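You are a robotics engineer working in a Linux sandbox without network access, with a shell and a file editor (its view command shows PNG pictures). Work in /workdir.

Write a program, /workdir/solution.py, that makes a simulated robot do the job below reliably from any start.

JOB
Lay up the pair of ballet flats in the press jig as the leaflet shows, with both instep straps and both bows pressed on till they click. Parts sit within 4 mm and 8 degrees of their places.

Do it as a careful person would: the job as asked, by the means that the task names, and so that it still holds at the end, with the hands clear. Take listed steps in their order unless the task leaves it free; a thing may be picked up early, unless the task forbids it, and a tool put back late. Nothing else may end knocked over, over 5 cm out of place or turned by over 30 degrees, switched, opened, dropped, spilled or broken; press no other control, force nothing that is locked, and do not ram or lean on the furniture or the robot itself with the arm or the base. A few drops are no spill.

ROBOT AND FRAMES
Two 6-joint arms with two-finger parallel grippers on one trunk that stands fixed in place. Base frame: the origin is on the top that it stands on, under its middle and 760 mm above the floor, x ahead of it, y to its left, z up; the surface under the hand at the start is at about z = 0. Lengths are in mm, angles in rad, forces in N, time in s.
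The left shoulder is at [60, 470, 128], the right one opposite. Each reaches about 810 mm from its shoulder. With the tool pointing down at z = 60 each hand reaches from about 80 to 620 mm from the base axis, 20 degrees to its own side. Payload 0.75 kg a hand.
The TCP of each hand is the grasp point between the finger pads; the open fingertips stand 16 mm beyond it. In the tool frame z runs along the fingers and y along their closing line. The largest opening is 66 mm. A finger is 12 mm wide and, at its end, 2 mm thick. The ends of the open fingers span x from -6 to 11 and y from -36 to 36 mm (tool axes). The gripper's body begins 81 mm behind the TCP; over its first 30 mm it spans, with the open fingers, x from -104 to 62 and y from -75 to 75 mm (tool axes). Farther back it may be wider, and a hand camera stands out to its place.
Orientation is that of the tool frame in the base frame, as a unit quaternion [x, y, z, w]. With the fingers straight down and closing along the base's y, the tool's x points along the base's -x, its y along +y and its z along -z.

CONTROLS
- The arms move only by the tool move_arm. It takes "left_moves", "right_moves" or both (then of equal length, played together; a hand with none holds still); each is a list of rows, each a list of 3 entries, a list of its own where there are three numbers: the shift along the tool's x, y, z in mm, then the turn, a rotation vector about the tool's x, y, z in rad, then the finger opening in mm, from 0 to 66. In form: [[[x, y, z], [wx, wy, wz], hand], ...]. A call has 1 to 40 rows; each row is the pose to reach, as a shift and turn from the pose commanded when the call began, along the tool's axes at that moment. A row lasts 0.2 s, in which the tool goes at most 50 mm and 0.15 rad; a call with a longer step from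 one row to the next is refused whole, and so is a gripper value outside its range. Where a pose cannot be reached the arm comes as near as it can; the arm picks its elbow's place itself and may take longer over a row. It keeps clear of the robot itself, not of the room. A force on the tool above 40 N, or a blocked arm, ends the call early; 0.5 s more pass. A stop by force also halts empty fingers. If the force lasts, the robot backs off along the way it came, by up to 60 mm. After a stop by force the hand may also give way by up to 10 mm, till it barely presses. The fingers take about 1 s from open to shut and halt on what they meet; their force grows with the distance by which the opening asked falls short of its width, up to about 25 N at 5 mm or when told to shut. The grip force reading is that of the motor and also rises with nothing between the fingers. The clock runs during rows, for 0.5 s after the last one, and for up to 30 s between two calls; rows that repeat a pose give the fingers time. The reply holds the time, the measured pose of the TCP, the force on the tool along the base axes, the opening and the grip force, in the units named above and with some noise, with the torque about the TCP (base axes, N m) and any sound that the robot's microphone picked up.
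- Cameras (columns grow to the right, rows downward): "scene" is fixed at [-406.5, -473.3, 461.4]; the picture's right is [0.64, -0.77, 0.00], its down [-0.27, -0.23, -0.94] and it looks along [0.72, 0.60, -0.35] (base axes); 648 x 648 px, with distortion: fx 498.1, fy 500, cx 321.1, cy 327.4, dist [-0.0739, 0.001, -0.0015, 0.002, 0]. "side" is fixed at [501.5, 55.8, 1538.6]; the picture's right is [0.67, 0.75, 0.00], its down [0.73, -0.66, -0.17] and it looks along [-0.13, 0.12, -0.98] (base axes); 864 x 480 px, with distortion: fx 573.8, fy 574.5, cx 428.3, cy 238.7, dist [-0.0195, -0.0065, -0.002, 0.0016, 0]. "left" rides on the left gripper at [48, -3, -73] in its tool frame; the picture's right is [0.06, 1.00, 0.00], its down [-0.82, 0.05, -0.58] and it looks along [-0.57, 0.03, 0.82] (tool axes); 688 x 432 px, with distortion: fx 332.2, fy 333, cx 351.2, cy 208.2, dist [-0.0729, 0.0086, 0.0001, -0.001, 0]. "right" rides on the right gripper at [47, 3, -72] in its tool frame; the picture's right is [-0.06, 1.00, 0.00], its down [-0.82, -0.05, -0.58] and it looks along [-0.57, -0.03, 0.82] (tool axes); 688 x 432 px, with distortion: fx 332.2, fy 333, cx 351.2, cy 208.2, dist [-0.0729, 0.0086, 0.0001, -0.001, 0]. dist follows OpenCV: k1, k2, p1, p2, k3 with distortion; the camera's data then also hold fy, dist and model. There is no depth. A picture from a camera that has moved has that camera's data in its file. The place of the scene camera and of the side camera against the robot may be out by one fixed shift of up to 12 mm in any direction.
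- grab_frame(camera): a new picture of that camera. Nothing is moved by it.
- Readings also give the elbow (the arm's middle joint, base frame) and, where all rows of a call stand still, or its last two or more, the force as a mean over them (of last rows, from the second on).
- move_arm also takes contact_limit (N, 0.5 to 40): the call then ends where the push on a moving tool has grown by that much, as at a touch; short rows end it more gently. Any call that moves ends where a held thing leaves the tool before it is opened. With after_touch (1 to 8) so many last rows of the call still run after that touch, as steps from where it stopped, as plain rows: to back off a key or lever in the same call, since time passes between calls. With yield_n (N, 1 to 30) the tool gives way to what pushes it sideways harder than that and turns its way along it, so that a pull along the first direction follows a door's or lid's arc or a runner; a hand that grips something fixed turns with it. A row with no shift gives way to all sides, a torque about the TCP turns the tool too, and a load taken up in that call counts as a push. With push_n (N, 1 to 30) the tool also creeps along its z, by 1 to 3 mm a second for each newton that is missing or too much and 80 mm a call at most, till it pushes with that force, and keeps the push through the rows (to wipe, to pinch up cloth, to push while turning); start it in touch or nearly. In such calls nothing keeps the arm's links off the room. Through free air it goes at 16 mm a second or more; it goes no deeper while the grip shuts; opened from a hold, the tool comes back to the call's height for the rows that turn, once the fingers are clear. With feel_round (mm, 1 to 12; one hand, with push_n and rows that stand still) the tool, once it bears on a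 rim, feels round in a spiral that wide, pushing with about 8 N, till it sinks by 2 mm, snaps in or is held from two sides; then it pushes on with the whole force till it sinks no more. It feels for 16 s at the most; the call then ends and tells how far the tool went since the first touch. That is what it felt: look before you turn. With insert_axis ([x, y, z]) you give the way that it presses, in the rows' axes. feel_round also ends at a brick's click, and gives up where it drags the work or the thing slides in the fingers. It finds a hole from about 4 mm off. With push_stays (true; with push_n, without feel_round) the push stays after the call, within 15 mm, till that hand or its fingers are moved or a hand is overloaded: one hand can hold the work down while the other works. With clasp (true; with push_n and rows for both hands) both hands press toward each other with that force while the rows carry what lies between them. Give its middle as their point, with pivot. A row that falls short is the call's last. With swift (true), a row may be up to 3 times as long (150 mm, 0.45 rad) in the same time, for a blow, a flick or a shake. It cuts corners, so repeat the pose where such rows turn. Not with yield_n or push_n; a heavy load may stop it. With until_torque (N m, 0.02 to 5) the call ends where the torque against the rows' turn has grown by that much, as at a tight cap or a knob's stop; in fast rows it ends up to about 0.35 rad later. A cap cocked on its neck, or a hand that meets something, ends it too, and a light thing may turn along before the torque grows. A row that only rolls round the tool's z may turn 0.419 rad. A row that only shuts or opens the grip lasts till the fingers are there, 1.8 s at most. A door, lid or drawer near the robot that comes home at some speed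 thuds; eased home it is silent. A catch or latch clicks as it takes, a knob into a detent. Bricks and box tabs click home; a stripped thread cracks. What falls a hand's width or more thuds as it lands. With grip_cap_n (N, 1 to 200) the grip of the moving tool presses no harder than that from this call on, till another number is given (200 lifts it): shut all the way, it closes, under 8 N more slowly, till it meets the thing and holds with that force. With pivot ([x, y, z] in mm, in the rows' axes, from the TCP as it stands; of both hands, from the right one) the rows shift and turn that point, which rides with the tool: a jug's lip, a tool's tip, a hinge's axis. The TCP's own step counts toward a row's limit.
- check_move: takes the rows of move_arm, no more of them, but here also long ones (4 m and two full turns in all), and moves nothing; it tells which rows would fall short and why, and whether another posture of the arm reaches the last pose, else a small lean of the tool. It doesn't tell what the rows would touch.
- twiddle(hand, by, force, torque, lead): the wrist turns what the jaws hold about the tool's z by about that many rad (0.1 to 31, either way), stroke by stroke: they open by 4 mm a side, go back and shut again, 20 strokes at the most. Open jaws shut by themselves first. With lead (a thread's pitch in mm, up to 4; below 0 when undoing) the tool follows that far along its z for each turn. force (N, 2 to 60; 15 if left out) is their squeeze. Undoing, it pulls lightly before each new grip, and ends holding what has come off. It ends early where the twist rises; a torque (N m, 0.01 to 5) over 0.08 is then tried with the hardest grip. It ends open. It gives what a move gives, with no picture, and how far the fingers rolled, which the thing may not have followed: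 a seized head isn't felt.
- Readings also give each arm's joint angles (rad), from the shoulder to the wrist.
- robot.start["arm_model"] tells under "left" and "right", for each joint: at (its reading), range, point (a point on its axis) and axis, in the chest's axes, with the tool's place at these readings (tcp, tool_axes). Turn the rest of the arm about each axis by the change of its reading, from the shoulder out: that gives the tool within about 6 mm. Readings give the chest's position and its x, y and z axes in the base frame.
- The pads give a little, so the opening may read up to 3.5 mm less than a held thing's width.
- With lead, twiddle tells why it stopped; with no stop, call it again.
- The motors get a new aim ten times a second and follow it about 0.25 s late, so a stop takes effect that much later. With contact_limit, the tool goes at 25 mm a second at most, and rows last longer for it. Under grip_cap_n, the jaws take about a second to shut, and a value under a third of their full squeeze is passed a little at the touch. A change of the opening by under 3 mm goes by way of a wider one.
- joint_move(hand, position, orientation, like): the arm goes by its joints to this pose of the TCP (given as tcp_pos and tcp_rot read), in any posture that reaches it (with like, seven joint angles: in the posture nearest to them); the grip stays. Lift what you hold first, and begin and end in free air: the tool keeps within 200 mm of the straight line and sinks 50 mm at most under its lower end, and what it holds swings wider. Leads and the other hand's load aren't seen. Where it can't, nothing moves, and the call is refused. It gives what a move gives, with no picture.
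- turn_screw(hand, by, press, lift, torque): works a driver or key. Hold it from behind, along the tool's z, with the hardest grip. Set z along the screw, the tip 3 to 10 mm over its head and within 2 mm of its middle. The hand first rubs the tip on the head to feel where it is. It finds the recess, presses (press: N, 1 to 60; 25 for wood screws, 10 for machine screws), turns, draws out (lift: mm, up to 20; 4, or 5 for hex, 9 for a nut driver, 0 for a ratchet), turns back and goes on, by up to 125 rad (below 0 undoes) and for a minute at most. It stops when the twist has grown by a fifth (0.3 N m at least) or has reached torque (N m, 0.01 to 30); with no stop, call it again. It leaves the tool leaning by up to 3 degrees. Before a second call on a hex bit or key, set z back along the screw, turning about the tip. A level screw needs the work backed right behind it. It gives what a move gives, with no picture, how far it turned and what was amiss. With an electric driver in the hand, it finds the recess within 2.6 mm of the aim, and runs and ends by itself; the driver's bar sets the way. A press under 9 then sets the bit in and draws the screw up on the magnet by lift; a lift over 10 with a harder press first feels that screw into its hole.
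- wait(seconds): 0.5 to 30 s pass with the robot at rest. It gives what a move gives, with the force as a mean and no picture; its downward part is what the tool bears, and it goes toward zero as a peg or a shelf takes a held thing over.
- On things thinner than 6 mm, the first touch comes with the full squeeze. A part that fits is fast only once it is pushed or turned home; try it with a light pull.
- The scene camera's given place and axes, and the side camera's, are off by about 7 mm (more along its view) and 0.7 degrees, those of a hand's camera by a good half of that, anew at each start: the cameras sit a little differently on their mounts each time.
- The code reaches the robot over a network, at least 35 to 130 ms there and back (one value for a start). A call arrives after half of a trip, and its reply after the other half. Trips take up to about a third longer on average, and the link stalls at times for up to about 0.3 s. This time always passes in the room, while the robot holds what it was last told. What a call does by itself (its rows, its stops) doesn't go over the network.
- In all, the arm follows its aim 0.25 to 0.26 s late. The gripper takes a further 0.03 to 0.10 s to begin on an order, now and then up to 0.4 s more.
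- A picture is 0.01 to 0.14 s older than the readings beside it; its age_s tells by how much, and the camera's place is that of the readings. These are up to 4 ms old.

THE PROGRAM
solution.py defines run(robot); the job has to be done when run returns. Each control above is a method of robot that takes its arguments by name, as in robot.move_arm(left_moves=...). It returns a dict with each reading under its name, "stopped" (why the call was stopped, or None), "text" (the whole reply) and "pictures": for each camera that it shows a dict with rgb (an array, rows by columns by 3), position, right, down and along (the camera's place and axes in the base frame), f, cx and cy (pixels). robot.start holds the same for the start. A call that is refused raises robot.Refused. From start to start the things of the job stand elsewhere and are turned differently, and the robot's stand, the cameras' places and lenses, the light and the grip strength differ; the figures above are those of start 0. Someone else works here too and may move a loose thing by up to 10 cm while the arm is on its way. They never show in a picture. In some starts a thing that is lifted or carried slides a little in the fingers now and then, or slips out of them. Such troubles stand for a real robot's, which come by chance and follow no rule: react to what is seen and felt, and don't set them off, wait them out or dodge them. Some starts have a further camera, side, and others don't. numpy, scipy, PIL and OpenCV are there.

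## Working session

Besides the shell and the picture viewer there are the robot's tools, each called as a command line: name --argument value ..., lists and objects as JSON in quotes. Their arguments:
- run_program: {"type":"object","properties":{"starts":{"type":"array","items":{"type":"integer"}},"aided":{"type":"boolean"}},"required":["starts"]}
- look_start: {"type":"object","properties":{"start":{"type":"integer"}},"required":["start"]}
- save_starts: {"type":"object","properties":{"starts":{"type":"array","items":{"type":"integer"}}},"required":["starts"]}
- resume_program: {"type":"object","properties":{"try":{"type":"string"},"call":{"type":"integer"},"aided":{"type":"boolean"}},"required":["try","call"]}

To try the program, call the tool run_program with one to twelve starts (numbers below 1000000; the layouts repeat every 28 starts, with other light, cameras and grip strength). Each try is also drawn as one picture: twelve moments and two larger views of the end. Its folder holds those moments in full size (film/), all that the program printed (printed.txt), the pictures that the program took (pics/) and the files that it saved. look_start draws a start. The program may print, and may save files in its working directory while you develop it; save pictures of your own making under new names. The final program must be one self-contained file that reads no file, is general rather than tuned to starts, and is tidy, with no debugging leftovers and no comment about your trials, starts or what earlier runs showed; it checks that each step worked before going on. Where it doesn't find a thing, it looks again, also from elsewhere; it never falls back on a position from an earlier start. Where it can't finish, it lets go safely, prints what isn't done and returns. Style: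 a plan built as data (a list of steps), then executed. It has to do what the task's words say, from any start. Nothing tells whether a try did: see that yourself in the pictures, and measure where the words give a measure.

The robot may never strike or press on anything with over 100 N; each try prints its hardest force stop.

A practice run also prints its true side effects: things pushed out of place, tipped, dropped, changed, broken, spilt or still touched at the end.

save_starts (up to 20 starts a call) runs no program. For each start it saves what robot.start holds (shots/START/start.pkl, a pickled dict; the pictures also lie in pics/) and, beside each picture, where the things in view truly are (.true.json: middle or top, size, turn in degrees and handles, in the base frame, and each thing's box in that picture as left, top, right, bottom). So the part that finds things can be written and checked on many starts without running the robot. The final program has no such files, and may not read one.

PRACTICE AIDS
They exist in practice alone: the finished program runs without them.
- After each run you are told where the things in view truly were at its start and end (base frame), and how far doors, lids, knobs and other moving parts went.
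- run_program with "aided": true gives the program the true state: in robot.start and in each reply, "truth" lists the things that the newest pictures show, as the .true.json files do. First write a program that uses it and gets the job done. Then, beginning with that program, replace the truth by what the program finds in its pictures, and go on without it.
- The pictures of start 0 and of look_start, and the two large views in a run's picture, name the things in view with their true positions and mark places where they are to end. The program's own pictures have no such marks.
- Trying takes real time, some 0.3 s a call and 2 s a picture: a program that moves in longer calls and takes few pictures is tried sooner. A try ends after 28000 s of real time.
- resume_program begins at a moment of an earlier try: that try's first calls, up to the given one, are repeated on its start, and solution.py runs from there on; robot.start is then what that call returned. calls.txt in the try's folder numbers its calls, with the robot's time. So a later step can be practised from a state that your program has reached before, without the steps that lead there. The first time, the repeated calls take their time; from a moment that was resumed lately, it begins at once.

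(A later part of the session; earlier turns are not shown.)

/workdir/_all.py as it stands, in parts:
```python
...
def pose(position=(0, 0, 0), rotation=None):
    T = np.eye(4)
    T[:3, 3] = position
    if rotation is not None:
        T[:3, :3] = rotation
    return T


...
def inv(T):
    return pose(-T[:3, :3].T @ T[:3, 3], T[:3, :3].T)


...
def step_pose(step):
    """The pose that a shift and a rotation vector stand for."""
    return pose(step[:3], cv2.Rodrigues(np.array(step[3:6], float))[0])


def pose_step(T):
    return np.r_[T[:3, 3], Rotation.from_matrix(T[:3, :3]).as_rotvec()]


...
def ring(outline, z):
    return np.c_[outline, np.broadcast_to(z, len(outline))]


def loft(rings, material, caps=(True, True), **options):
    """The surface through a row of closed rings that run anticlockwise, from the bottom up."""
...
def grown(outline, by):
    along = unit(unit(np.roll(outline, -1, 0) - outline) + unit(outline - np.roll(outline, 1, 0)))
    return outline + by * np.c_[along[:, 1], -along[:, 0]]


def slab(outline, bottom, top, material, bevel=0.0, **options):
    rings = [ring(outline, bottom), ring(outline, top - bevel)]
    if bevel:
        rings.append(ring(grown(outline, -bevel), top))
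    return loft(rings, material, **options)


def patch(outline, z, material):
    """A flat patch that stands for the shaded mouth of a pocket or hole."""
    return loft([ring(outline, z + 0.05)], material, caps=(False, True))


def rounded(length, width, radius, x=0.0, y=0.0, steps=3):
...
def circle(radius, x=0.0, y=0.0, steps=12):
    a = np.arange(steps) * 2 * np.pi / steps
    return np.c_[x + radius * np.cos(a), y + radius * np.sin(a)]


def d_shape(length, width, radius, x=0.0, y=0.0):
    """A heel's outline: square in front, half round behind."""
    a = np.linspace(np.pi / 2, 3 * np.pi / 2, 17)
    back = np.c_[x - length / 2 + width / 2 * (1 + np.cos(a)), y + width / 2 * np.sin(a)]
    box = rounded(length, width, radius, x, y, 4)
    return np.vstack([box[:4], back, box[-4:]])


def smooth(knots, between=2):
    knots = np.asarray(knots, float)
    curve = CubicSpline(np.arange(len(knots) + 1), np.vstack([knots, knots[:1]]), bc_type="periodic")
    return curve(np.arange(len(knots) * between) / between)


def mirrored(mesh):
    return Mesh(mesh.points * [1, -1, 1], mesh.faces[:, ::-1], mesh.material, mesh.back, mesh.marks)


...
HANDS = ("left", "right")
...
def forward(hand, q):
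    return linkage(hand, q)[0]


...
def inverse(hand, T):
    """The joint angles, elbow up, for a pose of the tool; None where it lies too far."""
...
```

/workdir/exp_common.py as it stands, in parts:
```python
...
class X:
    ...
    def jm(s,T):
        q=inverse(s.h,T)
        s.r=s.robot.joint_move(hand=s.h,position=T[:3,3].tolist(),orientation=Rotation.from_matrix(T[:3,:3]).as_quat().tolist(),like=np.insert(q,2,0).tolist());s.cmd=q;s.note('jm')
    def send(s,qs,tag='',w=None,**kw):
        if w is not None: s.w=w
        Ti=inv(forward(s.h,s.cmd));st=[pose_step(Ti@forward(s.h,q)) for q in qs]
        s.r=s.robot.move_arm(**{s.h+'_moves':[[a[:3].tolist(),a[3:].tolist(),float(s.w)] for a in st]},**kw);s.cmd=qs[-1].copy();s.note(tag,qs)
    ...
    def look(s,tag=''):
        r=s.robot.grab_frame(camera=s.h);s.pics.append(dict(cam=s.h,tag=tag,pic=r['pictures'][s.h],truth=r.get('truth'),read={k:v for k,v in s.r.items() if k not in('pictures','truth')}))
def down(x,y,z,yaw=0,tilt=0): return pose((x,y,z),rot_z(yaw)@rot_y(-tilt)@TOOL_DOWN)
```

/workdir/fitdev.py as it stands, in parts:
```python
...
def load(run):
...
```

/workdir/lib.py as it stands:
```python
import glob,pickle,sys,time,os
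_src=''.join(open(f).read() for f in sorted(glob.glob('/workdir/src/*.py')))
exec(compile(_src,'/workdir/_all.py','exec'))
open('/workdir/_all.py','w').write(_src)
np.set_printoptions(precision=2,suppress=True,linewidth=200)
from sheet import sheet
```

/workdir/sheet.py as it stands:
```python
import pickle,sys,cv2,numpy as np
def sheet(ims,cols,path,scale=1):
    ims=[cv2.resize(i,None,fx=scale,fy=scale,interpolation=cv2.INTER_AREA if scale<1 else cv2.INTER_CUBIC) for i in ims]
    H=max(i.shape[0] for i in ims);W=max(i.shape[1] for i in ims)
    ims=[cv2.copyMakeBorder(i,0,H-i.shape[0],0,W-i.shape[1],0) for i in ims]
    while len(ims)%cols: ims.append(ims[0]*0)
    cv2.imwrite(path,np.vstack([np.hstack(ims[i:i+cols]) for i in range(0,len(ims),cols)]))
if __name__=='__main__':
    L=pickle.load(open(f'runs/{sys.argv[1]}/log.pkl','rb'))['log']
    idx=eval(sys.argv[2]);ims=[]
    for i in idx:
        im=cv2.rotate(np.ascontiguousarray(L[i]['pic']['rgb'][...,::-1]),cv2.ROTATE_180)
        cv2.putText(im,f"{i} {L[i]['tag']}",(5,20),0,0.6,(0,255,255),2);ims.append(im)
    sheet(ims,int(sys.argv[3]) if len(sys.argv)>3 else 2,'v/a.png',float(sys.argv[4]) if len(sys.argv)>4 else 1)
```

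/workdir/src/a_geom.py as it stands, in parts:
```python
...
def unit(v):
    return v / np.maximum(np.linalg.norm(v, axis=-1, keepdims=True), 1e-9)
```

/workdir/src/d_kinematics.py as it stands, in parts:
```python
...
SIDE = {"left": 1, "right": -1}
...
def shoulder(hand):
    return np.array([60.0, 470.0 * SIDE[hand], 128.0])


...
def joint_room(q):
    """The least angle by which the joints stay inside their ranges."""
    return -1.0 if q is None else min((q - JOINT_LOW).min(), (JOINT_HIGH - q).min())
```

```bash
cd /workdir; cat > t.py <<'E'
from lib import *
from scipy.optimize import least_squares
def rd(r,h): return pose(r[h+'_tcp_pos'],Rotation.from_quat(r[h+'_tcp_rot']).as_matrix())
C=pickle.load(open('cal27.pkl','rb'))
for h in HANDS:
    E=[e for e in C if e['h']==h]
    a=np.array([pose_step(inv(rd(e['read'],h))@e['given']) for e in E]);M=step_pose(a.mean(0));print(h,len(E),a.mean(0)*[1,1,1,1e3,1e3,1e3],a.std(0)*[1,1,1,1e3,1e3,1e3])
    for e in E:
        cov=np.linalg.inv(e['info']+np.eye(6)*1e-4)*1.0+np.diag([.25,.25,.25,.002,.002,.002])**2
        e['W']=np.linalg.cholesky(np.linalg.inv(cov)).T;e['sd']=np.sqrt(np.diag(cov))
    E=[e for e in E if e['sd'][:3].max()<1.0]
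    for src in('given','read','joints','mix'):
        for e in E:
            qs=dict(given=inverse(h,e['given']@inv(M)),read=inverse(h,rd(e['read'],h)),joints=np.delete(e['read'][h+'_joint angles'],2))
            qs['mix']=(qs['given']+qs['read']+qs['joints'])/3
            e['q']=qs[src]
        model=lambda x,e:step_pose(x[12:18]*[1,1,1,.001,.001,.001])@forward(h,e['q']+x[:6]/1000)@M@step_pose(x[6:12]*[1,1,1,.001,.001,.001])
        f=lambda x:np.concatenate([e['W']@pose_step(inv(e['T'])@model(x,e)) for e in E]+[x/np.r_[[60]*6,[4]*3,[10]*3,[5]*6]])
        r=least_squares(f,np.zeros(18),loss='soft_l1');x=r.x
        res=np.array([np.r_[(model(x,e)@inv(M))[:3,3]-(e['T']@inv(M))[:3,3],1000*(pose_step(inv(e['T'])@model(x,e))[3:])] for e in E])
        print(src,len(E),'cost %.1f'%r.cost,'rms',res.std(0),'mad',np.median(np.abs(res),0))
E
python3 t.py
```

```text
left 63 [  48.34   -2.81  -72.36 -490.38 -461.18 1459.94] [0.47 0.58 0.24 1.9  1.75 1.31]
given 59 cost 285.1 rms [0.47 0.52 0.68 7.53 7.23 4.14] mad [0.22 0.18 0.23 1.07 0.88 0.98]
read 59 cost 303.3 rms [0.49 0.52 0.67 7.84 7.17 4.3 ] mad [0.22 0.22 0.2  1.29 1.75 1.1 ]
joints 59 cost 331.5 rms [0.56 0.6  0.75 7.71 7.29 4.21] mad [0.25 0.29 0.26 1.71 1.41 1.14]
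mix 59 cost 291.5 rms [0.49 0.53 0.69 7.66 7.2  4.16] mad [0.2  0.2  0.2  1.34 1.31 0.97]
right 20 [  48.03    2.68  -73.5  -470.47 -497.72 1574.47] [0.42 0.47 0.19 1.31 1.77 1.15]
given 20 cost 52.6 rms [0.36 0.4  0.37 2.66 1.7  1.19] mad [0.1  0.18 0.19 1.59 1.19 0.87]
read 20 cost 61.0 rms [0.48 0.38 0.31 2.85 1.67 1.82] mad [0.21 0.23 0.27 1.72 1.25 1.27]
joints 20 cost 66.5 rms [0.49 0.36 0.47 2.66 1.63 1.56] mad [0.27 0.19 0.31 1.63 0.88 1.27]
mix 20 cost 56.2 rms [0.42 0.37 0.35 2.65 1.6  1.43] mad [0.18 0.13 0.22 1.57 0.95 0.97]
```

```bash
cd /workdir; cat > t.py <<'E'
from lib import *
st=pickle.load(open('shots/0/start.pkl','rb'))
for j in st['arm_model']['left']['joints'] if 'joints' in st['arm_model']['left'] else st['arm_model']['left']: print(j)
print(st.keys())
print(st['text'][-900:])
E
python3 t.py; cat > src/c_parts.py <<'E'


# ---------------------------------------------------------------- the things of the job
# Each in its own frame: x towards the toe, y to the left, z up from its underside; handed ones for the left foot.

LAST = [(94.9, -7.5), (93.5, 2.5), (85.0, 14.1), (70.6, 23.2), (55.4, 28.6), (38.1, 31.2), (19.8, 29.8), (-5.1, 25.3),
        (-40.0, 22.7), (-69.9, 22.1), (-86.4, 17.4), (-95.7, 0.0), (-86.4, -17.4), (-69.9, -21.9), (-40.0, -20.4),
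        (-14.9, -19.9), (5.2, -23.4), (25.2, -29.1), (46.0, -32.3), (63.5, -29.7), (79.2, -24.6), (90.9, -16.0)]
UPPER_BULGE = [(94.6, -7.4, 21.2), (92.6, 2.1, 22.1), (83.8, 12.7, 23.5), (69.5, 21.0, 24.8), (54.7, 25.9, 25.9),
               (38.0, 28.9, 26.2), (20.1, 27.5, 25.2), (-4.9, 23.3, 24.1), (-39.9, 21.4, 24.5), (-69.8, 21.6, 26.7),
               (-86.4, 17.4, 28.2), (-95.6, 0.0, 28.5), (-86.4, -17.3, 28.0), (-69.9, -21.5, 26.0), (-40.0, -20.2, 23.3),
               (-14.9, -20.1, 22.3), (5.2, -23.6, 22.6), (25.2, -28.9, 23.1), (46.1, -31.8, 23.0), (63.4, -29.4, 22.6),
               (79.2, -24.5, 21.8), (90.9, -16.0, 21.1)]
TOPLINE = [(38.5, -1.0, 28.4), (37.7, 3.9, 28.4), (34.1, 9.9, 28.0), (27.8, 14.7, 27.3), (20.2, 17.6, 27.0),
           (10.0, 19.5, 27.4), (-4.0, 20.0, 28.6), (-20.0, 19.4, 30.4), (-45.0, 19.1, 33.9), (-70.9, 19.1, 39.5),
           (-86.6, 15.7, 43.0), (-95.1, 0.0, 44.1), (-86.3, -15.4, 43.3), (-70.9, -19.4, 39.7), (-45.0, -18.4, 34.3),
           (-25.0, -17.4, 31.3), (-7.9, -17.8, 29.9), (6.0, -18.9, 29.1), (18.0, -19.1, 28.5), (27.7, -16.6, 28.4),
           (34.1, -12.0, 28.4), (37.8, -5.9, 28.3)]
NEST = np.array([-3.4, 52.0])
PLATE_TOP, PAD_TOP, SOLE_FLOOR, TRAY_TOP, PEDESTAL_TOP = 10.3, 17.4, 6.6, 5.1, 15.0


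def jig_meshes():
    meshes = [slab(rounded(226.9, 197.9, 1, -1.5, steps=2), 0, PLATE_TOP, "plate", 0.8)]
    for y in (NEST[1], -NEST[1]):
        inner = d_shape(51.7, 47.9, 4.1, NEST[0] - 70, y)
        outer = grown(inner, 4.4)
        rim = [ring(outer, PLATE_TOP), ring(outer, 13.7), ring(inner, 13.7), ring(inner, PLATE_TOP)]
        meshes += [slab(rounded(124.6, 55.7, 1.5, 25.7, y, 2), PLATE_TOP, PAD_TOP, "rubber", 0.8),
                   loft(rim, "rubber", caps=(False, False))]
    return meshes


def sole_meshes():
    last = smooth(LAST)
    cup = [ring(grown(last, by), z) for by, z in ((3.2, 0), (3.67, 2), (3.67, 12.4), (1.2, 12.4), (1.2, SOLE_FLOOR))]
    pockets = [circle(3.5, -79), circle(3.5, -61), rounded(55.8, 13.5, 1, -18.9, -0.3, 2), rounded(43.9, 36, 3.8, 41.1, -0.4)]
    return [loft(cup, "sole")] + [patch(outline, SOLE_FLOOR, "pocket") for outline in pockets]


def upper_meshes():
    foot, bulge, top = smooth(ring(grown(np.array(LAST), -0.35), 0)), smooth(UPPER_BULGE), smooth(TOPLINE)
    skin = [(1 - s) ** 2 * foot + 2 * s * (1 - s) * bulge + s * s * top for s in np.linspace(0, 1, 5)]
    piping = [ring(grown(top[:, :2], np.cos(a)), top[:, 2] + np.sin(a)) for a in (np.arange(6) * 0.4 - 0.5) * np.pi]
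    return [loft(skin, "pink", caps=(False, False), back="lining"), loft(piping, "piping", caps=(False, False)),
            slab(circle(5.3, 50.9, -2.2), 28.4, 31.4, "gold")] + [
        slab(rounded(13.5, 7, 0.5, -12, y, 2), 15.4, 18.3, "gold") for y in (26.5, -23.1)]


def strap_meshes():
    a = np.linspace(0, np.pi, 15)
    outer = np.vstack([[27.4, 0], np.c_[27.4 * np.cos(a), 10.4 + 19 * np.sin(a)], [-27.4, 0]])
    inner = outer + 2.5 * unit(np.gradient(outer, axis=0))[:, ::-1] * [-1, 1]
    band = [np.array([[5.9, *i], [5.9, *o], [-5.9, *o], [-5.9, *i]]) for o, i in zip(outer, inner)]
    return [loft(band, "pink")]


def bow_meshes():
    sections = []
    for y, x, low, high in ((5.65, 3.46, 0.0, 8.3), (15.65, 8.24, 0.0, 9.25), (18.13, 5.31, 0.9, 7.1)):
        corners = ((x, high - 1.5), (x, low + 1), (x - 1, low), (1 - x, low), (-x, low + 1), (-x, high - 1.5),
                   (1.5 - x, high), (x - 1.5, high))
        sections.append(np.array([(a, y, z) for a, z in corners]))
    wing = loft(sections, "ribbon")
    knot = [ring(circle(size) * [5.0, 6.2], z) for size, z in ((0.7, 0), (1, 1.9), (1, 7.5), (0.7, 9.4))]
    return [wing, mirrored(wing), loft(knot, "gold")]


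BUILDERS = {
    "jig": jig_meshes,
    "tray": lambda: [slab(rounded(189.4, 134.7, 0.5, steps=2), 0, TRAY_TOP, "wood")],
    "heel": lambda: [slab(d_shape(49.6, 45.6, 2.9), 0, 7.7, "heel", 0.4)],
    "sole": sole_meshes,
    "shank": lambda: [slab(rounded(54, 11.4, 0.5, steps=2), 0, 0.8, "steel")],
    "cushion": lambda: [slab(rounded(41.9, 33.6, 3.9, steps=4), 0, 3.4, "cushion", 0.5)],
    "insole": lambda: [slab(smooth(LAST), 0, 2.7, "insole"), patch(rounded(30.5, 24.7, 4.3, -67.4), 2.7, "window")],
    "gel": lambda: [slab(rounded(28.9, 23.1, 5, steps=4), 0, 5.7, "gel", 0.9)],
    "upper": upper_meshes,
    "strap": strap_meshes,
    "bow": bow_meshes,
}
HANDED = ("sole", "insole", "upper")
SAME_TURNED_ROUND = ("tray", "shank", "cushion", "gel", "strap", "bow")


@functools.lru_cache(None)
def meshes_of(kind, side=1):
    return BUILDERS[kind]() if side > 0 else [mirrored(mesh) for mesh in meshes_of(kind)]


@functools.lru_cache(None)
def points_of(kind, side=1):
    return np.vstack([mesh.points for mesh in meshes_of(kind, side)])
E
sed -i '1i import functools\n' src/a_geom.py; python3 -c "
from lib import *
for k in BUILDERS: print(k,sum(len(m.faces) for m in meshes_of(k)),points_of(k).min(0),points_of(k).max(0))"
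```

```text
at
range
point
axis
slides
tcp
tool_axes
dict_keys(['stopped', 'text', 'clock', 'left_tcp_pos', 'left_tcp_rot', 'left_wrist_force', 'left_moment', 'left_gripper_width', 'left_gripper_force', 'left_joint angles', 'left_elbow', 'right_tcp_pos', 'right_tcp_rot', 'right_wrist_force', 'right_moment', 'right_gripper_width', 'right_gripper_force', 'right_joint angles', 'right_elbow', 'chest position', 'chest axes', 'pictures', 'arm_model'])
clock: 0.0
left_tcp_pos: [313.1, 278.0, 287.6]
left_tcp_rot: [0.001, 1.0, 0.004, -0.005]
left_wrist_force: [-0.1, -0.3, -0.2]
left_moment: [-0.01, -0.01, 0.04]
left_gripper_width: 65.8
left_gripper_force: 0.2
left_joint angles: [0.651, -0.113, 0.0, 1.501, 0.0, 1.768, 0.648]
left_elbow: [81.3, 455.4, 433.4]
right_tcp_pos: [288.4, 7.6, 215.4]
right_tcp_rot: [-0.002, 1.0, -0.008, -0.004]
right_wrist_force: [0.5, -0.4, 0.5]
right_moment: [0.02, -0.01, -0.01]
right_gripper_width: 66.1
right_gripper_force: 0.1
right_joint angles: [1.124, 0.841, 0.0, 0.276, 0.002, 2.042, 1.121]
right_elbow: [173.2, -233.5, 284.2]
chest position: [0.1, -0.0, 128.0]
chest axes: [[1.0, -0.0002, 0.0], [0.0002, 1.0, 0.0], [0.0, 0.0, 1.0]]
jig 444 [-114.95  -98.95    0.  ] [111.95  98.95  17.4 ]
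tray 32 [-94.7  -67.35   0.  ] [94.7  67.35  5.1 ]
heel 150 [-24.8 -22.8   0. ] [24.8 22.8  7.7]
sole 484 [-99.37 -35.97   0.  ] [98.56 34.87 12.4 ]
shank 32 [-27.   -5.7   0. ] [27.   5.7  0.8]
cushion 96 [-20.95 -16.8    0.  ] [20.95 16.8   3.4 ]
insole 188 [-95.7 -32.3   0. ] [94.92 31.2   2.75]
gel 96 [-14.45 -11.55   0.  ] [14.45 11.55  5.7 ]
upper 904 [-96.05 -31.95   0.  ] [94.58 30.85 44.91]
strap 136 [ -5.9 -27.4   0. ] [ 5.9 27.4 29.4]
bow 192 [ -8.24 -18.13   0.  ] [ 8.24 18.13  9.4 ]
```

```bash
cd /workdir; python3 -c "
import pickle
print(pickle.load(open('shots/0/start.pkl','rb'))['arm_model']['left']['range'])"
cat > exp2.py <<'E'
def run(robot):
    A={h:X(robot,h) for h in HANDS}
    for h in('right','left'):
        a=A[h];s=SIDE[h]
        T=forward(h,a.cmd);T[2,3]=300
        if joint_room(inverse(h,T))>0: a.jm(T)
        for k,b in enumerate(np.radians([-105,-70,-35,0,35,70,105])*s):
            T=down(*(shoulder(h)[:2]+190*np.array([np.cos(b),np.sin(b)])),325,b,np.radians(-12))
            a.jm(T);a.look('survey')
            if k==6:
                a.send([a.cmd],w=30);a.look('w30');a.send([a.cmd],w=66)
        a.jm(down(260,470*s,300))
        for x,y,z,yaw in((230,130,200,-25),(310,190,170,-80),(270,70,150,0)):
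            a.jm(down(x,y*s,z,np.radians(yaw*s)));a.look('jig')
        a.jm(down(260,470*s,300))
    for e in A['left'].pics+A['right'].pics:
        e['pic']=dict(e['pic']);e['pic']['rgb']=cv2.imencode('.png',e['pic']['rgb'])[1]
    pickle.dump(dict(log=A['right'].pics+A['left'].pics,start={k:v for k,v in robot.start.items() if k!='pictures'}),open('log.pkl','wb'))
E
cat src/a_geom.py src/d_kinematics.py exp_common.py exp2.py > solution.py; python3 - <<'E'
exec(open('/workdir/solution.py').read())
np.set_printoptions(precision=2)
for h in HANDS:
    s=SIDE[h]
    for b in np.radians([-105,0,105])*s: print(inverse(h,down(*(shoulder(h)[:2]+190*np.array([np.cos(b),np.sin(b)])),325,b,np.radians(-12))))
    for x,y,z,yaw in((230,130,200,-25),(310,190,170,-80),(270,70,150,0),(260,470,300,0)): print(inverse(h,down(x,y*s,z,np.radians(yaw*s))))
E
```

```text
[[-3.05433, 3.05433], [-1.81514, 1.22173], [0.0, 0.0], [0.03491, 3.10669], [-3.05433, 3.05433], [-1.8326, 2.19911], [-3.05433, 3.05433]]
[ 1.83 -0.37  1.64  0.    2.09 -0.  ]
[-0.   -0.37  1.64 -0.    2.09 -0.  ]
[-1.83 -0.37  1.64 -0.    2.09  0.  ]
[ 1.11  0.07  1.58 -0.    1.49  0.67]
[ 0.84  0.07  1.68 -0.    1.39 -0.55]
[ 1.09  0.33  1.38 -0.    1.43  1.09]
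[-0.   -0.49  1.8  -0.    1.84 -0.  ]
[ 1.83 -0.37  1.64  0.    2.09 -0.  ]
[ 0.   -0.37  1.64  0.    2.09  0.  ]
[-1.83 -0.37  1.64 -0.    2.09  0.  ]
[1.11 0.07 1.58 0.   1.49 0.67]
[ 0.84  0.07  1.68  0.    1.39 -0.55]
[1.09 0.33 1.38 0.   1.43 1.09]
[ 0.   -0.49  1.8   0.    1.84  0.  ]
```

run_program --starts '[28,29,30,31,32,33,34,35,36,37]' --aided true

```text
start 28: the program ran to its end; ended at 50 s after 51 calls; force stops 0; side effects: none; picture: runs/009_start28/film.png
truly, at the start (base frame, mm): low heel middle [551.0, 501.0, 7.0], turned -50.0 degrees; left cup sole middle [294.0, 385.0, 7.0], turned -98.0 degrees; steel shank middle [382.0, 634.0, 17.0], turned -101.0 degrees; forefoot cushion middle [311.0, 648.0, 17.0], turned -101.0 degrees; left insole middle [304.0, 568.0, 17.0], turned -101.0 degrees; gel heel pad middle [250.0, 659.0, 18.0], turned -101.0 degrees; left pink upper middle [87.0, 245.0, 22.0], turned 167.0 degrees; low heel middle [318.0, -318.0, 7.0], turned 100.0 degrees; right cup sole middle [300.0, -53.0, 7.0], turned -89.0 degrees; steel shank middle [240.0, -230.0, 17.0], turned -90.0 degrees; forefoot cushion middle [313.0, -230.0, 17.0], turned -90.0 degrees; right insole middle [295.0, -150.0, 17.0], turned -90.0 degrees; gel heel pad middle [375.0, -230.0, 18.0], turned -90.0 degrees; right pink upper middle [287.0, 38.0, 22.0], turned -85.0 degrees; instep strap middle [471.0, 765.0, 15.0], turned 164.0 degrees; white bow middle [515.0, 594.0, 5.0], turned -63.0 degrees
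truly, at the end (base frame, mm): low heel middle [551.0, 501.0, 7.0], turned -50.0 degrees; left cup sole middle [294.0, 385.0, 7.0], turned -98.0 degrees; steel shank middle [382.0, 634.0, 17.0], turned -101.0 degrees; forefoot cushion middle [311.0, 648.0, 17.0], turned -101.0 degrees; left insole middle [304.0, 568.0, 17.0], turned -101.0 degrees; gel heel pad middle [250.0, 659.0, 18.0], turned -101.0 degrees; left pink upper middle [87.0, 245.0, 22.0], turned 167.0 degrees; low heel middle [318.0, -318.0, 7.0], turned 100.0 degrees; right cup sole middle [300.0, -53.0, 7.0], turned -89.0 degrees; steel shank middle [240.0, -230.0, 17.0], turned -90.0 degrees; forefoot cushion middle [313.0, -230.0, 17.0], turned -90.0 degrees; right insole middle [295.0, -150.0, 17.0], turned -90.0 degrees; gel heel pad middle [375.0, -230.0, 18.0], turned -90.0 degrees; right pink upper middle [287.0, 38.0, 22.0], turned -85.0 degrees; instep strap middle [471.0, 765.0, 15.0], turned 164.0 degrees; white bow middle [515.0, 594.0, 5.0], turned -63.0 degrees

start 29: the program ran to its end; ended at 52 s after 51 calls; force stops 0; side effects: none; picture: runs/009_start29/film.png
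truly, at the start (base frame, mm): low heel middle [488.0, 410.0, 7.0], turned -49.0 degrees; left cup sole middle [300.0, 352.0, 7.0], turned -92.0 degrees; steel shank middle [378.0, 525.0, 17.0], turned -87.0 degrees; forefoot cushion middle [305.0, 521.0, 17.0], turned -87.0 degrees; left insole middle [316.0, 442.0, 17.0], turned -87.0 degrees; gel heel pad middle [243.0, 519.0, 18.0], turned -87.0 degrees; left pink upper middle [289.0, 254.0, 22.0], turned -84.0 degrees; low heel middle [149.0, -142.0, 7.0], turned -14.0 degrees; right cup sole middle [307.0, -154.0, 7.0], turned -92.0 degrees; steel shank middle [259.0, -331.0, 17.0], turned -95.0 degrees; forefoot cushion middle [332.0, -337.0, 17.0], turned -95.0 degrees; right insole middle [321.0, -256.0, 17.0], turned -95.0 degrees; gel heel pad middle [393.0, -343.0, 18.0], turned -95.0 degrees; right pink upper middle [303.0, -68.0, 22.0], turned -92.0 degrees; instep strap middle [390.0, 604.0, 15.0], turned 64.0 degrees; white bow middle [457.0, 561.0, 5.0], turned -133.0 degrees
truly, at the end (base frame, mm): low heel middle [488.0, 410.0, 7.0], turned -49.0 degrees; left cup sole middle [300.0, 352.0, 7.0], turned -92.0 degrees; steel shank middle [378.0, 525.0, 17.0], turned -87.0 degrees; forefoot cushion middle [305.0, 521.0, 17.0], turned -87.0 degrees; left insole middle [316.0, 442.0, 17.0], turned -87.0 degrees; gel heel pad middle [243.0, 519.0, 18.0], turned -87.0 degrees; left pink upper middle [289.0, 254.0, 22.0], turned -84.0 degrees; low heel middle [149.0, -142.0, 7.0], turned -14.0 degrees; right cup sole middle [307.0, -154.0, 7.0], turned -92.0 degrees; steel shank middle [259.0, -331.0, 17.0], turned -95.0 degrees; forefoot cushion middle [332.0, -337.0, 17.0], turned -95.0 degrees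; right insole middle [321.0, -256.0, 17.0], turned -95.0 degrees; gel heel pad middle [393.0, -343.0, 18.0], turned -95.0 degrees; right pink upper middle [303.0, -68.0, 22.0], turned -92.0 degrees; instep strap middle [390.0, 604.0, 15.0], turned 64.0 degrees; white bow middle [457.0, 561.0, 5.0], turned -133.0 degrees

start 30: the program ran to its end; ended at 50 s after 51 calls; force stops 0; side effects: none; picture: runs/009_start30/film.png
truly, at the start (base frame, mm): low heel middle [322.0, 533.0, 7.0], turned 42.0 degrees; left cup sole middle [321.0, 182.0, 7.0], turned -132.0 degrees; steel shank middle [362.0, 407.0, 17.0], turned -93.0 degrees; forefoot cushion middle [289.0, 411.0, 17.0], turned -93.0 degrees; left insole middle [292.0, 331.0, 17.0], turned -93.0 degrees; gel heel pad middle [227.0, 415.0, 18.0], turned -93.0 degrees; left pink upper middle [103.0, 188.0, 22.0], turned 4.0 degrees; low heel middle [389.0, -185.0, 7.0], turned 93.0 degrees; right cup sole middle [211.0, -248.0, 7.0], turned -74.0 degrees; steel shank middle [226.0, -476.0, 17.0], turned -92.0 degrees; forefoot cushion middle [299.0, -478.0, 17.0], turned -92.0 degrees; right insole middle [283.0, -397.0, 17.0], turned -92.0 degrees; gel heel pad middle [361.0, -479.0, 18.0], turned -92.0 degrees; right pink upper middle [97.0, -37.0, 22.0], turned -4.0 degrees; instep strap middle [544.0, 347.0, 15.0], turned 31.0 degrees; white bow middle [466.0, 322.0, 5.0], turned -116.0 degrees
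truly, at the end (base frame, mm): low heel middle [322.0, 533.0, 7.0], turned 42.0 degrees; left cup sole middle [321.0, 182.0, 7.0], turned -132.0 degrees; steel shank middle [362.0, 407.0, 17.0], turned -93.0 degrees; forefoot cushion middle [289.0, 411.0, 17.0], turned -93.0 degrees; left insole middle [292.0, 331.0, 17.0], turned -93.0 degrees; gel heel pad middle [227.0, 415.0, 18.0], turned -93.0 degrees; left pink upper middle [103.0, 188.0, 22.0], turned 4.0 degrees; low heel middle [389.0, -185.0, 7.0], turned 93.0 degrees; right cup sole middle [211.0, -248.0, 7.0], turned -74.0 degrees; steel shank middle [226.0, -476.0, 17.0], turned -92.0 degrees; forefoot cushion middle [299.0, -478.0, 17.0], turned -92.0 degrees; right insole middle [283.0, -397.0, 17.0], turned -92.0 degrees; gel heel pad middle [361.0, -479.0, 18.0], turned -92.0 degrees; right pink upper middle [97.0, -37.0, 22.0], turned -4.0 degrees; instep strap middle [544.0, 347.0, 15.0], turned 31.0 degrees; white bow middle [466.0, 322.0, 5.0], turned -116.0 degrees

start 31: the program ran to its end; ended at 49 s after 51 calls; force stops 0; side effects: none; picture: runs/009_start31/film.png
truly, at the start (base frame, mm): low heel middle [477.0, 513.0, 7.0], turned 29.0 degrees; left cup sole middle [300.0, 439.0, 7.0], turned -83.0 degrees; steel shank middle [387.0, 666.0, 17.0], turned -92.0 degrees; forefoot cushion middle [315.0, 669.0, 17.0], turned -92.0 degrees; left insole middle [319.0, 588.0, 17.0], turned -92.0 degrees; gel heel pad middle [253.0, 671.0, 18.0], turned -92.0 degrees; left pink upper middle [236.0, 342.0, 22.0], turned -89.0 degrees; low heel middle [122.0, -206.0, 7.0], turned 89.0 degrees; right cup sole middle [300.0, -53.0, 7.0], turned -89.0 degrees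; steel shank middle [233.0, -229.0, 17.0], turned -92.0 degrees; forefoot cushion middle [306.0, -231.0, 17.0], turned -92.0 degrees; right insole middle [291.0, -150.0, 17.0], turned -92.0 degrees; gel heel pad middle [368.0, -233.0, 18.0], turned -92.0 degrees; right pink upper middle [303.0, 32.0, 22.0], turned -92.0 degrees; instep strap middle [161.0, 612.0, 15.0], turned 178.0 degrees; white bow middle [455.0, 637.0, 5.0], turned -98.0 degrees
truly, at the end (base frame, mm): low heel middle [477.0, 513.0, 7.0], turned 29.0 degrees; left cup sole middle [300.0, 439.0, 7.0], turned -83.0 degrees; steel shank middle [387.0, 666.0, 17.0], turned -92.0 degrees; forefoot cushion middle [315.0, 669.0, 17.0], turned -92.0 degrees; left insole middle [319.0, 588.0, 17.0], turned -92.0 degrees; gel heel pad middle [253.0, 671.0, 18.0], turned -92.0 degrees; left pink upper middle [236.0, 342.0, 22.0], turned -89.0 degrees; low heel middle [122.0, -206.0, 7.0], turned 89.0 degrees; right cup sole middle [300.0, -53.0, 7.0], turned -89.0 degrees; steel shank middle [233.0, -229.0, 17.0], turned -92.0 degrees; forefoot cushion middle [306.0, -231.0, 17.0], turned -92.0 degrees; right insole middle [291.0, -150.0, 17.0], turned -92.0 degrees; gel heel pad middle [368.0, -233.0, 18.0], turned -92.0 degrees; right pink upper middle [303.0, 32.0, 22.0], turned -92.0 degrees; instep strap middle [161.0, 612.0, 15.0], turned 178.0 degrees; white bow middle [455.0, 637.0, 5.0], turned -98.0 degrees

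start 32: the program ran to its end; ended at 53 s after 51 calls; force stops 0; side effects: none; picture: runs/009_start32/film.png
truly, at the start (base frame, mm): low heel middle [322.0, 163.0, 7.0], turned 146.0 degrees; left cup sole middle [300.0, 254.0, 7.0], turned -88.0 degrees; steel shank middle [360.0, 430.0, 17.0], turned -90.0 degrees; forefoot cushion middle [287.0, 430.0, 17.0], turned -90.0 degrees; left insole middle [295.0, 350.0, 17.0], turned -90.0 degrees; gel heel pad middle [225.0, 430.0, 18.0], turned -90.0 degrees; left pink upper middle [142.0, 47.0, 22.0], turned -152.0 degrees; low heel middle [541.0, -336.0, 7.0], turned -38.0 degrees; right cup sole middle [205.0, -252.0, 7.0], turned -91.0 degrees; steel shank middle [241.0, -447.0, 17.0], turned -92.0 degrees; forefoot cushion middle [314.0, -450.0, 17.0], turned -92.0 degrees; right insole middle [299.0, -370.0, 17.0], turned -92.0 degrees; gel heel pad middle [376.0, -452.0, 18.0], turned -92.0 degrees; right pink upper middle [305.0, -164.0, 22.0], turned -94.0 degrees; instep strap middle [537.0, 453.0, 15.0], turned -65.0 degrees; white bow middle [537.0, 374.0, 5.0], turned -69.0 degrees
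truly, at the end (base frame, mm): low heel middle [322.0, 163.0, 7.0], turned 146.0 degrees; left cup sole middle [300.0, 254.0, 7.0], turned -88.0 degrees; steel shank middle [360.0, 430.0, 17.0], turned -90.0 degrees; forefoot cushion middle [287.0, 430.0, 17.0], turned -90.0 degrees; left insole middle [295.0, 350.0, 17.0], turned -90.0 degrees; gel heel pad middle [225.0, 430.0, 18.0], turned -90.0 degrees; left pink upper middle [142.0, 47.0, 22.0], turned -152.0 degrees; low heel middle [541.0, -336.0, 7.0], turned -38.0 degrees; right cup sole middle [205.0, -252.0, 7.0], turned -91.0 degrees; steel shank middle [241.0, -447.0, 17.0], turned -92.0 degrees; forefoot cushion middle [314.0, -450.0, 17.0], turned -92.0 degrees; right insole middle [299.0, -370.0, 17.0], turned -92.0 degrees; gel heel pad middle [376.0, -452.0, 18.0], turned -92.0 degrees; right pink upper middle [305.0, -164.0, 22.0], turned -94.0 degrees; instep strap middle [537.0, 453.0, 15.0], turned -65.0 degrees; white bow middle [537.0, 374.0, 5.0], turned -69.0 degrees

start 33: the program ran to its end; ended at 55 s after 51 calls; force stops 0; side effects: none; picture: runs/009_start33/film.png
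truly, at the start (base frame, mm): low heel middle [602.0, 676.0, 7.0], turned 172.0 degrees; left cup sole middle [61.0, 674.0, 7.0], turned -7.0 degrees; steel shank middle [367.0, 633.0, 17.0], turned -96.0 degrees; forefoot cushion middle [294.0, 641.0, 17.0], turned -96.0 degrees; left insole middle [294.0, 560.0, 17.0], turned -96.0 degrees; gel heel pad middle [233.0, 647.0, 18.0], turned -96.0 degrees; left pink upper middle [325.0, 448.0, 22.0], turned -89.0 degrees; low heel middle [102.0, -193.0, 7.0], turned 159.0 degrees; right cup sole middle [238.0, -69.0, 7.0], turned -88.0 degrees; steel shank middle [248.0, -267.0, 17.0], turned -102.0 degrees; forefoot cushion middle [320.0, -282.0, 17.0], turned -102.0 degrees; right insole middle [318.0, -200.0, 17.0], turned -102.0 degrees; gel heel pad middle [381.0, -295.0, 18.0], turned -102.0 degrees; right pink upper middle [126.0, 144.0, 22.0], turned 11.0 degrees; instep strap middle [532.0, 540.0, 15.0], turned 63.0 degrees; white bow middle [434.0, 520.0, 5.0], turned -87.0 degrees
truly, at the end (base frame, mm): low heel middle [602.0, 676.0, 7.0], turned 172.0 degrees; left cup sole middle [61.0, 674.0, 7.0], turned -7.0 degrees; steel shank middle [367.0, 633.0, 17.0], turned -96.0 degrees; forefoot cushion middle [294.0, 641.0, 17.0], turned -96.0 degrees; left insole middle [294.0, 560.0, 17.0], turned -96.0 degrees; gel heel pad middle [233.0, 647.0, 18.0], turned -96.0 degrees; left pink upper middle [325.0, 448.0, 22.0], turned -89.0 degrees; low heel middle [102.0, -193.0, 7.0], turned 159.0 degrees; right cup sole middle [238.0, -69.0, 7.0], turned -88.0 degrees; steel shank middle [248.0, -267.0, 17.0], turned -102.0 degrees; forefoot cushion middle [320.0, -282.0, 17.0], turned -102.0 degrees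; right insole middle [318.0, -200.0, 17.0], turned -102.0 degrees; gel heel pad middle [381.0, -295.0, 18.0], turned -102.0 degrees; right pink upper middle [126.0, 144.0, 22.0], turned 11.0 degrees; instep strap middle [532.0, 540.0, 15.0], turned 63.0 degrees; white bow middle [434.0, 520.0, 5.0], turned -87.0 degrees

start 34: the program ran to its end; ended at 50 s after 51 calls; force stops 0; side effects: none; picture: runs/009_start34/film.png
truly, at the start (base frame, mm): low heel middle [447.0, 181.0, 7.0], turned -105.0 degrees; left cup sole middle [300.0, 252.0, 7.0], turned -92.0 degrees; steel shank middle [375.0, 431.0, 17.0], turned -86.0 degrees; forefoot cushion middle [302.0, 426.0, 17.0], turned -86.0 degrees; left insole middle [316.0, 347.0, 17.0], turned -86.0 degrees; gel heel pad middle [241.0, 421.0, 18.0], turned -86.0 degrees; left pink upper middle [303.0, 167.0, 22.0], turned -89.0 degrees; low heel middle [134.0, -308.0, 7.0], turned 0.0 degrees; right cup sole middle [300.0, -253.0, 7.0], turned -89.0 degrees; steel shank middle [256.0, -441.0, 17.0], turned -83.0 degrees; forefoot cushion middle [329.0, -432.0, 17.0], turned -83.0 degrees; right insole middle [301.0, -355.0, 17.0], turned -83.0 degrees; gel heel pad middle [390.0, -425.0, 18.0], turned -83.0 degrees; right pink upper middle [250.0, -155.0, 22.0], turned -94.0 degrees; instep strap middle [38.0, 323.0, 15.0], turned -157.0 degrees; white bow middle [487.0, 290.0, 5.0], turned -108.0 degrees
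truly, at the end (base frame, mm): low heel middle [447.0, 181.0, 7.0], turned -105.0 degrees; left cup sole middle [300.0, 252.0, 7.0], turned -92.0 degrees; steel shank middle [375.0, 431.0, 17.0], turned -86.0 degrees; forefoot cushion middle [302.0, 426.0, 17.0], turned -86.0 degrees; left insole middle [316.0, 347.0, 17.0], turned -86.0 degrees; gel heel pad middle [241.0, 421.0, 18.0], turned -86.0 degrees; left pink upper middle [303.0, 167.0, 22.0], turned -89.0 degrees; low heel middle [134.0, -308.0, 7.0], turned 0.0 degrees; right cup sole middle [300.0, -253.0, 7.0], turned -89.0 degrees; steel shank middle [256.0, -441.0, 17.0], turned -83.0 degrees; forefoot cushion middle [329.0, -432.0, 17.0], turned -83.0 degrees; right insole middle [301.0, -355.0, 17.0], turned -83.0 degrees; gel heel pad middle [390.0, -425.0, 18.0], turned -83.0 degrees; right pink upper middle [250.0, -155.0, 22.0], turned -94.0 degrees; instep strap middle [38.0, 323.0, 15.0], turned -157.0 degrees; white bow middle [487.0, 290.0, 5.0], turned -108.0 degrees

start 35: the program ran to its end; ended at 54 s after 52 calls; force stops 0; side effects: none; picture: runs/009_start35/film.png
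truly, at the start (base frame, mm): low heel middle [420.0, 263.0, 7.0], turned 47.0 degrees; left cup sole middle [236.0, 212.0, 7.0], turned -101.0 degrees; steel shank middle [385.0, 457.0, 17.0], turned -92.0 degrees; forefoot cushion middle [313.0, 459.0, 17.0], turned -92.0 degrees; left insole middle [318.0, 379.0, 17.0], turned -92.0 degrees; gel heel pad middle [251.0, 460.0, 18.0], turned -92.0 degrees; left pink upper middle [134.0, 20.0, 22.0], turned -173.0 degrees; low heel middle [376.0, -161.0, 7.0], turned -35.0 degrees; right cup sole middle [326.0, -266.0, 7.0], turned -91.0 degrees; steel shank middle [262.0, -470.0, 17.0], turned -79.0 degrees; forefoot cushion middle [334.0, -456.0, 17.0], turned -79.0 degrees; right insole middle [301.0, -381.0, 17.0], turned -79.0 degrees; gel heel pad middle [395.0, -444.0, 18.0], turned -79.0 degrees; right pink upper middle [104.0, -237.0, 22.0], turned -172.0 degrees; instep strap middle [443.0, 171.0, 15.0], turned -35.0 degrees; white bow middle [476.0, 392.0, 5.0], turned -95.0 degrees
truly, at the end (base frame, mm): low heel middle [420.0, 263.0, 7.0], turned 47.0 degrees; left cup sole middle [236.0, 212.0, 7.0], turned -101.0 degrees; steel shank middle [385.0, 457.0, 17.0], turned -92.0 degrees; forefoot cushion middle [313.0, 459.0, 17.0], turned -92.0 degrees; left insole middle [318.0, 379.0, 17.0], turned -92.0 degrees; gel heel pad middle [251.0, 460.0, 18.0], turned -92.0 degrees; left pink upper middle [134.0, 20.0, 22.0], turned -173.0 degrees; low heel middle [376.0, -161.0, 7.0], turned -35.0 degrees; right cup sole middle [326.0, -266.0, 7.0], turned -91.0 degrees; steel shank middle [262.0, -470.0, 17.0], turned -79.0 degrees; forefoot cushion middle [334.0, -456.0, 17.0], turned -79.0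 degrees; right insole middle [301.0, -381.0, 17.0], turned -79.0 degrees; gel heel pad middle [395.0, -444.0, 18.0], turned -79.0 degrees; right pink upper middle [104.0, -237.0, 22.0], turned -172.0 degrees; instep strap middle [443.0, 171.0, 15.0], turned -35.0 degrees; white bow middle [476.0, 392.0, 5.0], turned -95.0 degrees

start 36: the program ran to its end; ended at 55 s after 52 calls; force stops 0; side effects: none; picture: runs/009_start36/film.png
truly, at the start (base frame, mm): low heel middle [462.0, 458.0, 7.0], turned -18.0 degrees; left cup sole middle [143.0, 278.0, 7.0], turned 180.0 degrees; steel shank middle [363.0, 532.0, 17.0], turned -94.0 degrees; forefoot cushion middle [290.0, 537.0, 17.0], turned -94.0 degrees; left insole middle [292.0, 457.0, 17.0], turned -94.0 degrees; gel heel pad middle [228.0, 542.0, 18.0], turned -94.0 degrees; left pink upper middle [301.0, 284.0, 22.0], turned -86.0 degrees; low heel middle [503.0, -201.0, 7.0], turned 174.0 degrees; right cup sole middle [348.0, -160.0, 7.0], turned -94.0 degrees; steel shank middle [236.0, -340.0, 17.0], turned -93.0 degrees; forefoot cushion middle [309.0, -343.0, 17.0], turned -93.0 degrees; right insole middle [295.0, -263.0, 17.0], turned -93.0 degrees; gel heel pad middle [371.0, -346.0, 18.0], turned -93.0 degrees; right pink upper middle [22.0, -179.0, 22.0], turned 158.0 degrees; instep strap middle [535.0, 454.0, 15.0], turned -30.0 degrees; white bow middle [459.0, 532.0, 5.0], turned -86.0 degrees
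truly, at the end (base frame, mm): low heel middle [462.0, 458.0, 7.0], turned -18.0 degrees; left cup sole middle [143.0, 278.0, 7.0], turned 180.0 degrees; steel shank middle [363.0, 532.0, 17.0], turned -94.0 degrees; forefoot cushion middle [290.0, 537.0, 17.0], turned -94.0 degrees; left insole middle [292.0, 457.0, 17.0], turned -94.0 degrees; gel heel pad middle [228.0, 542.0, 18.0], turned -94.0 degrees; left pink upper middle [301.0, 284.0, 22.0], turned -86.0 degrees; low heel middle [503.0, -201.0, 7.0], turned 174.0 degrees; right cup sole middle [348.0, -160.0, 7.0], turned -94.0 degrees; steel shank middle [236.0, -340.0, 17.0], turned -93.0 degrees; forefoot cushion middle [309.0, -343.0, 17.0], turned -93.0 degrees; right insole middle [295.0, -263.0, 17.0], turned -93.0 degrees; gel heel pad middle [371.0, -346.0, 18.0], turned -93.0 degrees; right pink upper middle [22.0, -179.0, 22.0], turned 158.0 degrees; instep strap middle [535.0, 454.0, 15.0], turned -30.0 degrees; white bow middle [459.0, 532.0, 5.0], turned -86.0 degrees

start 37: the program ran to its end; ended at 54 s after 52 calls; force stops 0; side effects: none; picture: runs/009_start37/film.png
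truly, at the start (base frame, mm): low heel middle [530.0, 352.0, 7.0], turned 96.0 degrees; left cup sole middle [201.0, 350.0, 7.0], turned -71.0 degrees; steel shank middle [372.0, 563.0, 17.0], turned -85.0 degrees; forefoot cushion middle [299.0, 557.0, 17.0], turned -85.0 degrees; left insole middle [314.0, 478.0, 17.0], turned -85.0 degrees; gel heel pad middle [237.0, 552.0, 18.0], turned -85.0 degrees; left pink upper middle [137.0, 87.0, 22.0], turned -169.0 degrees; low heel middle [561.0, -205.0, 7.0], turned -149.0 degrees; right cup sole middle [302.0, -164.0, 7.0], turned -103.0 degrees; steel shank middle [259.0, -350.0, 17.0], turned -93.0 degrees; forefoot cushion middle [331.0, -354.0, 17.0], turned -93.0 degrees; right insole middle [318.0, -273.0, 17.0], turned -93.0 degrees; gel heel pad middle [393.0, -358.0, 18.0], turned -93.0 degrees; right pink upper middle [340.0, -52.0, 22.0], turned -88.0 degrees; instep strap middle [326.0, 258.0, 15.0], turned 176.0 degrees; white bow middle [588.0, 439.0, 5.0], turned -87.0 degrees
truly, at the end (base frame, mm): low heel middle [530.0, 352.0, 7.0], turned 96.0 degrees; left cup sole middle [201.0, 350.0, 7.0], turned -71.0 degrees; steel shank middle [372.0, 563.0, 17.0], turned -85.0 degrees; forefoot cushion middle [299.0, 557.0, 17.0], turned -85.0 degrees; left insole middle [314.0, 478.0, 17.0], turned -85.0 degrees; gel heel pad middle [237.0, 552.0, 18.0], turned -85.0 degrees; left pink upper middle [137.0, 87.0, 22.0], turned -169.0 degrees; low heel middle [561.0, -205.0, 7.0], turned -149.0 degrees; right cup sole middle [302.0, -164.0, 7.0], turned -103.0 degrees; steel shank middle [259.0, -350.0, 17.0], turned -93.0 degrees; forefoot cushion middle [331.0, -354.0, 17.0], turned -93.0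 degrees; right insole middle [318.0, -273.0, 17.0], turned -93.0 degrees; gel heel pad middle [393.0, -358.0, 18.0], turned -93.0 degrees; right pink upper middle [340.0, -52.0, 22.0], turned -88.0 degrees; instep strap middle [326.0, 258.0, 15.0], turned 176.0 degrees; white bow middle [588.0, 439.0, 5.0], turned -87.0 degrees
```

```bash
cd /workdir; ls runs/009_start28/pics | head -4; cat runs/009_start3*/printed.txt | head; cat > dv.py <<'E'
from lib import *
def load(run):
    L=pickle.load(open(glob.glob(f'/workdir/runs/*{run}/log.pkl')[-1],'rb'))
    for e in L['log']:
        if e['pic']['rgb'].ndim<3: e['pic']['rgb']=cv2.imdecode(e['pic']['rgb'],1)
    return L
def show(e,txt=''):
    im=cv2.rotate(np.ascontiguousarray(e['pic']['rgb'][...,::-1]),cv2.ROTATE_180);cv2.putText(im,txt,(5,20),0,0.7,(0,255,255),2);return im
E
python3 -c "
from dv import *
L=load('start28')['log'];sheet([show(e,str(i)) for i,e in enumerate(L)],4,'v/a.png',0.7)"
```

```text
000_left.json
000_left.png
000_right.json
000_right.png
```

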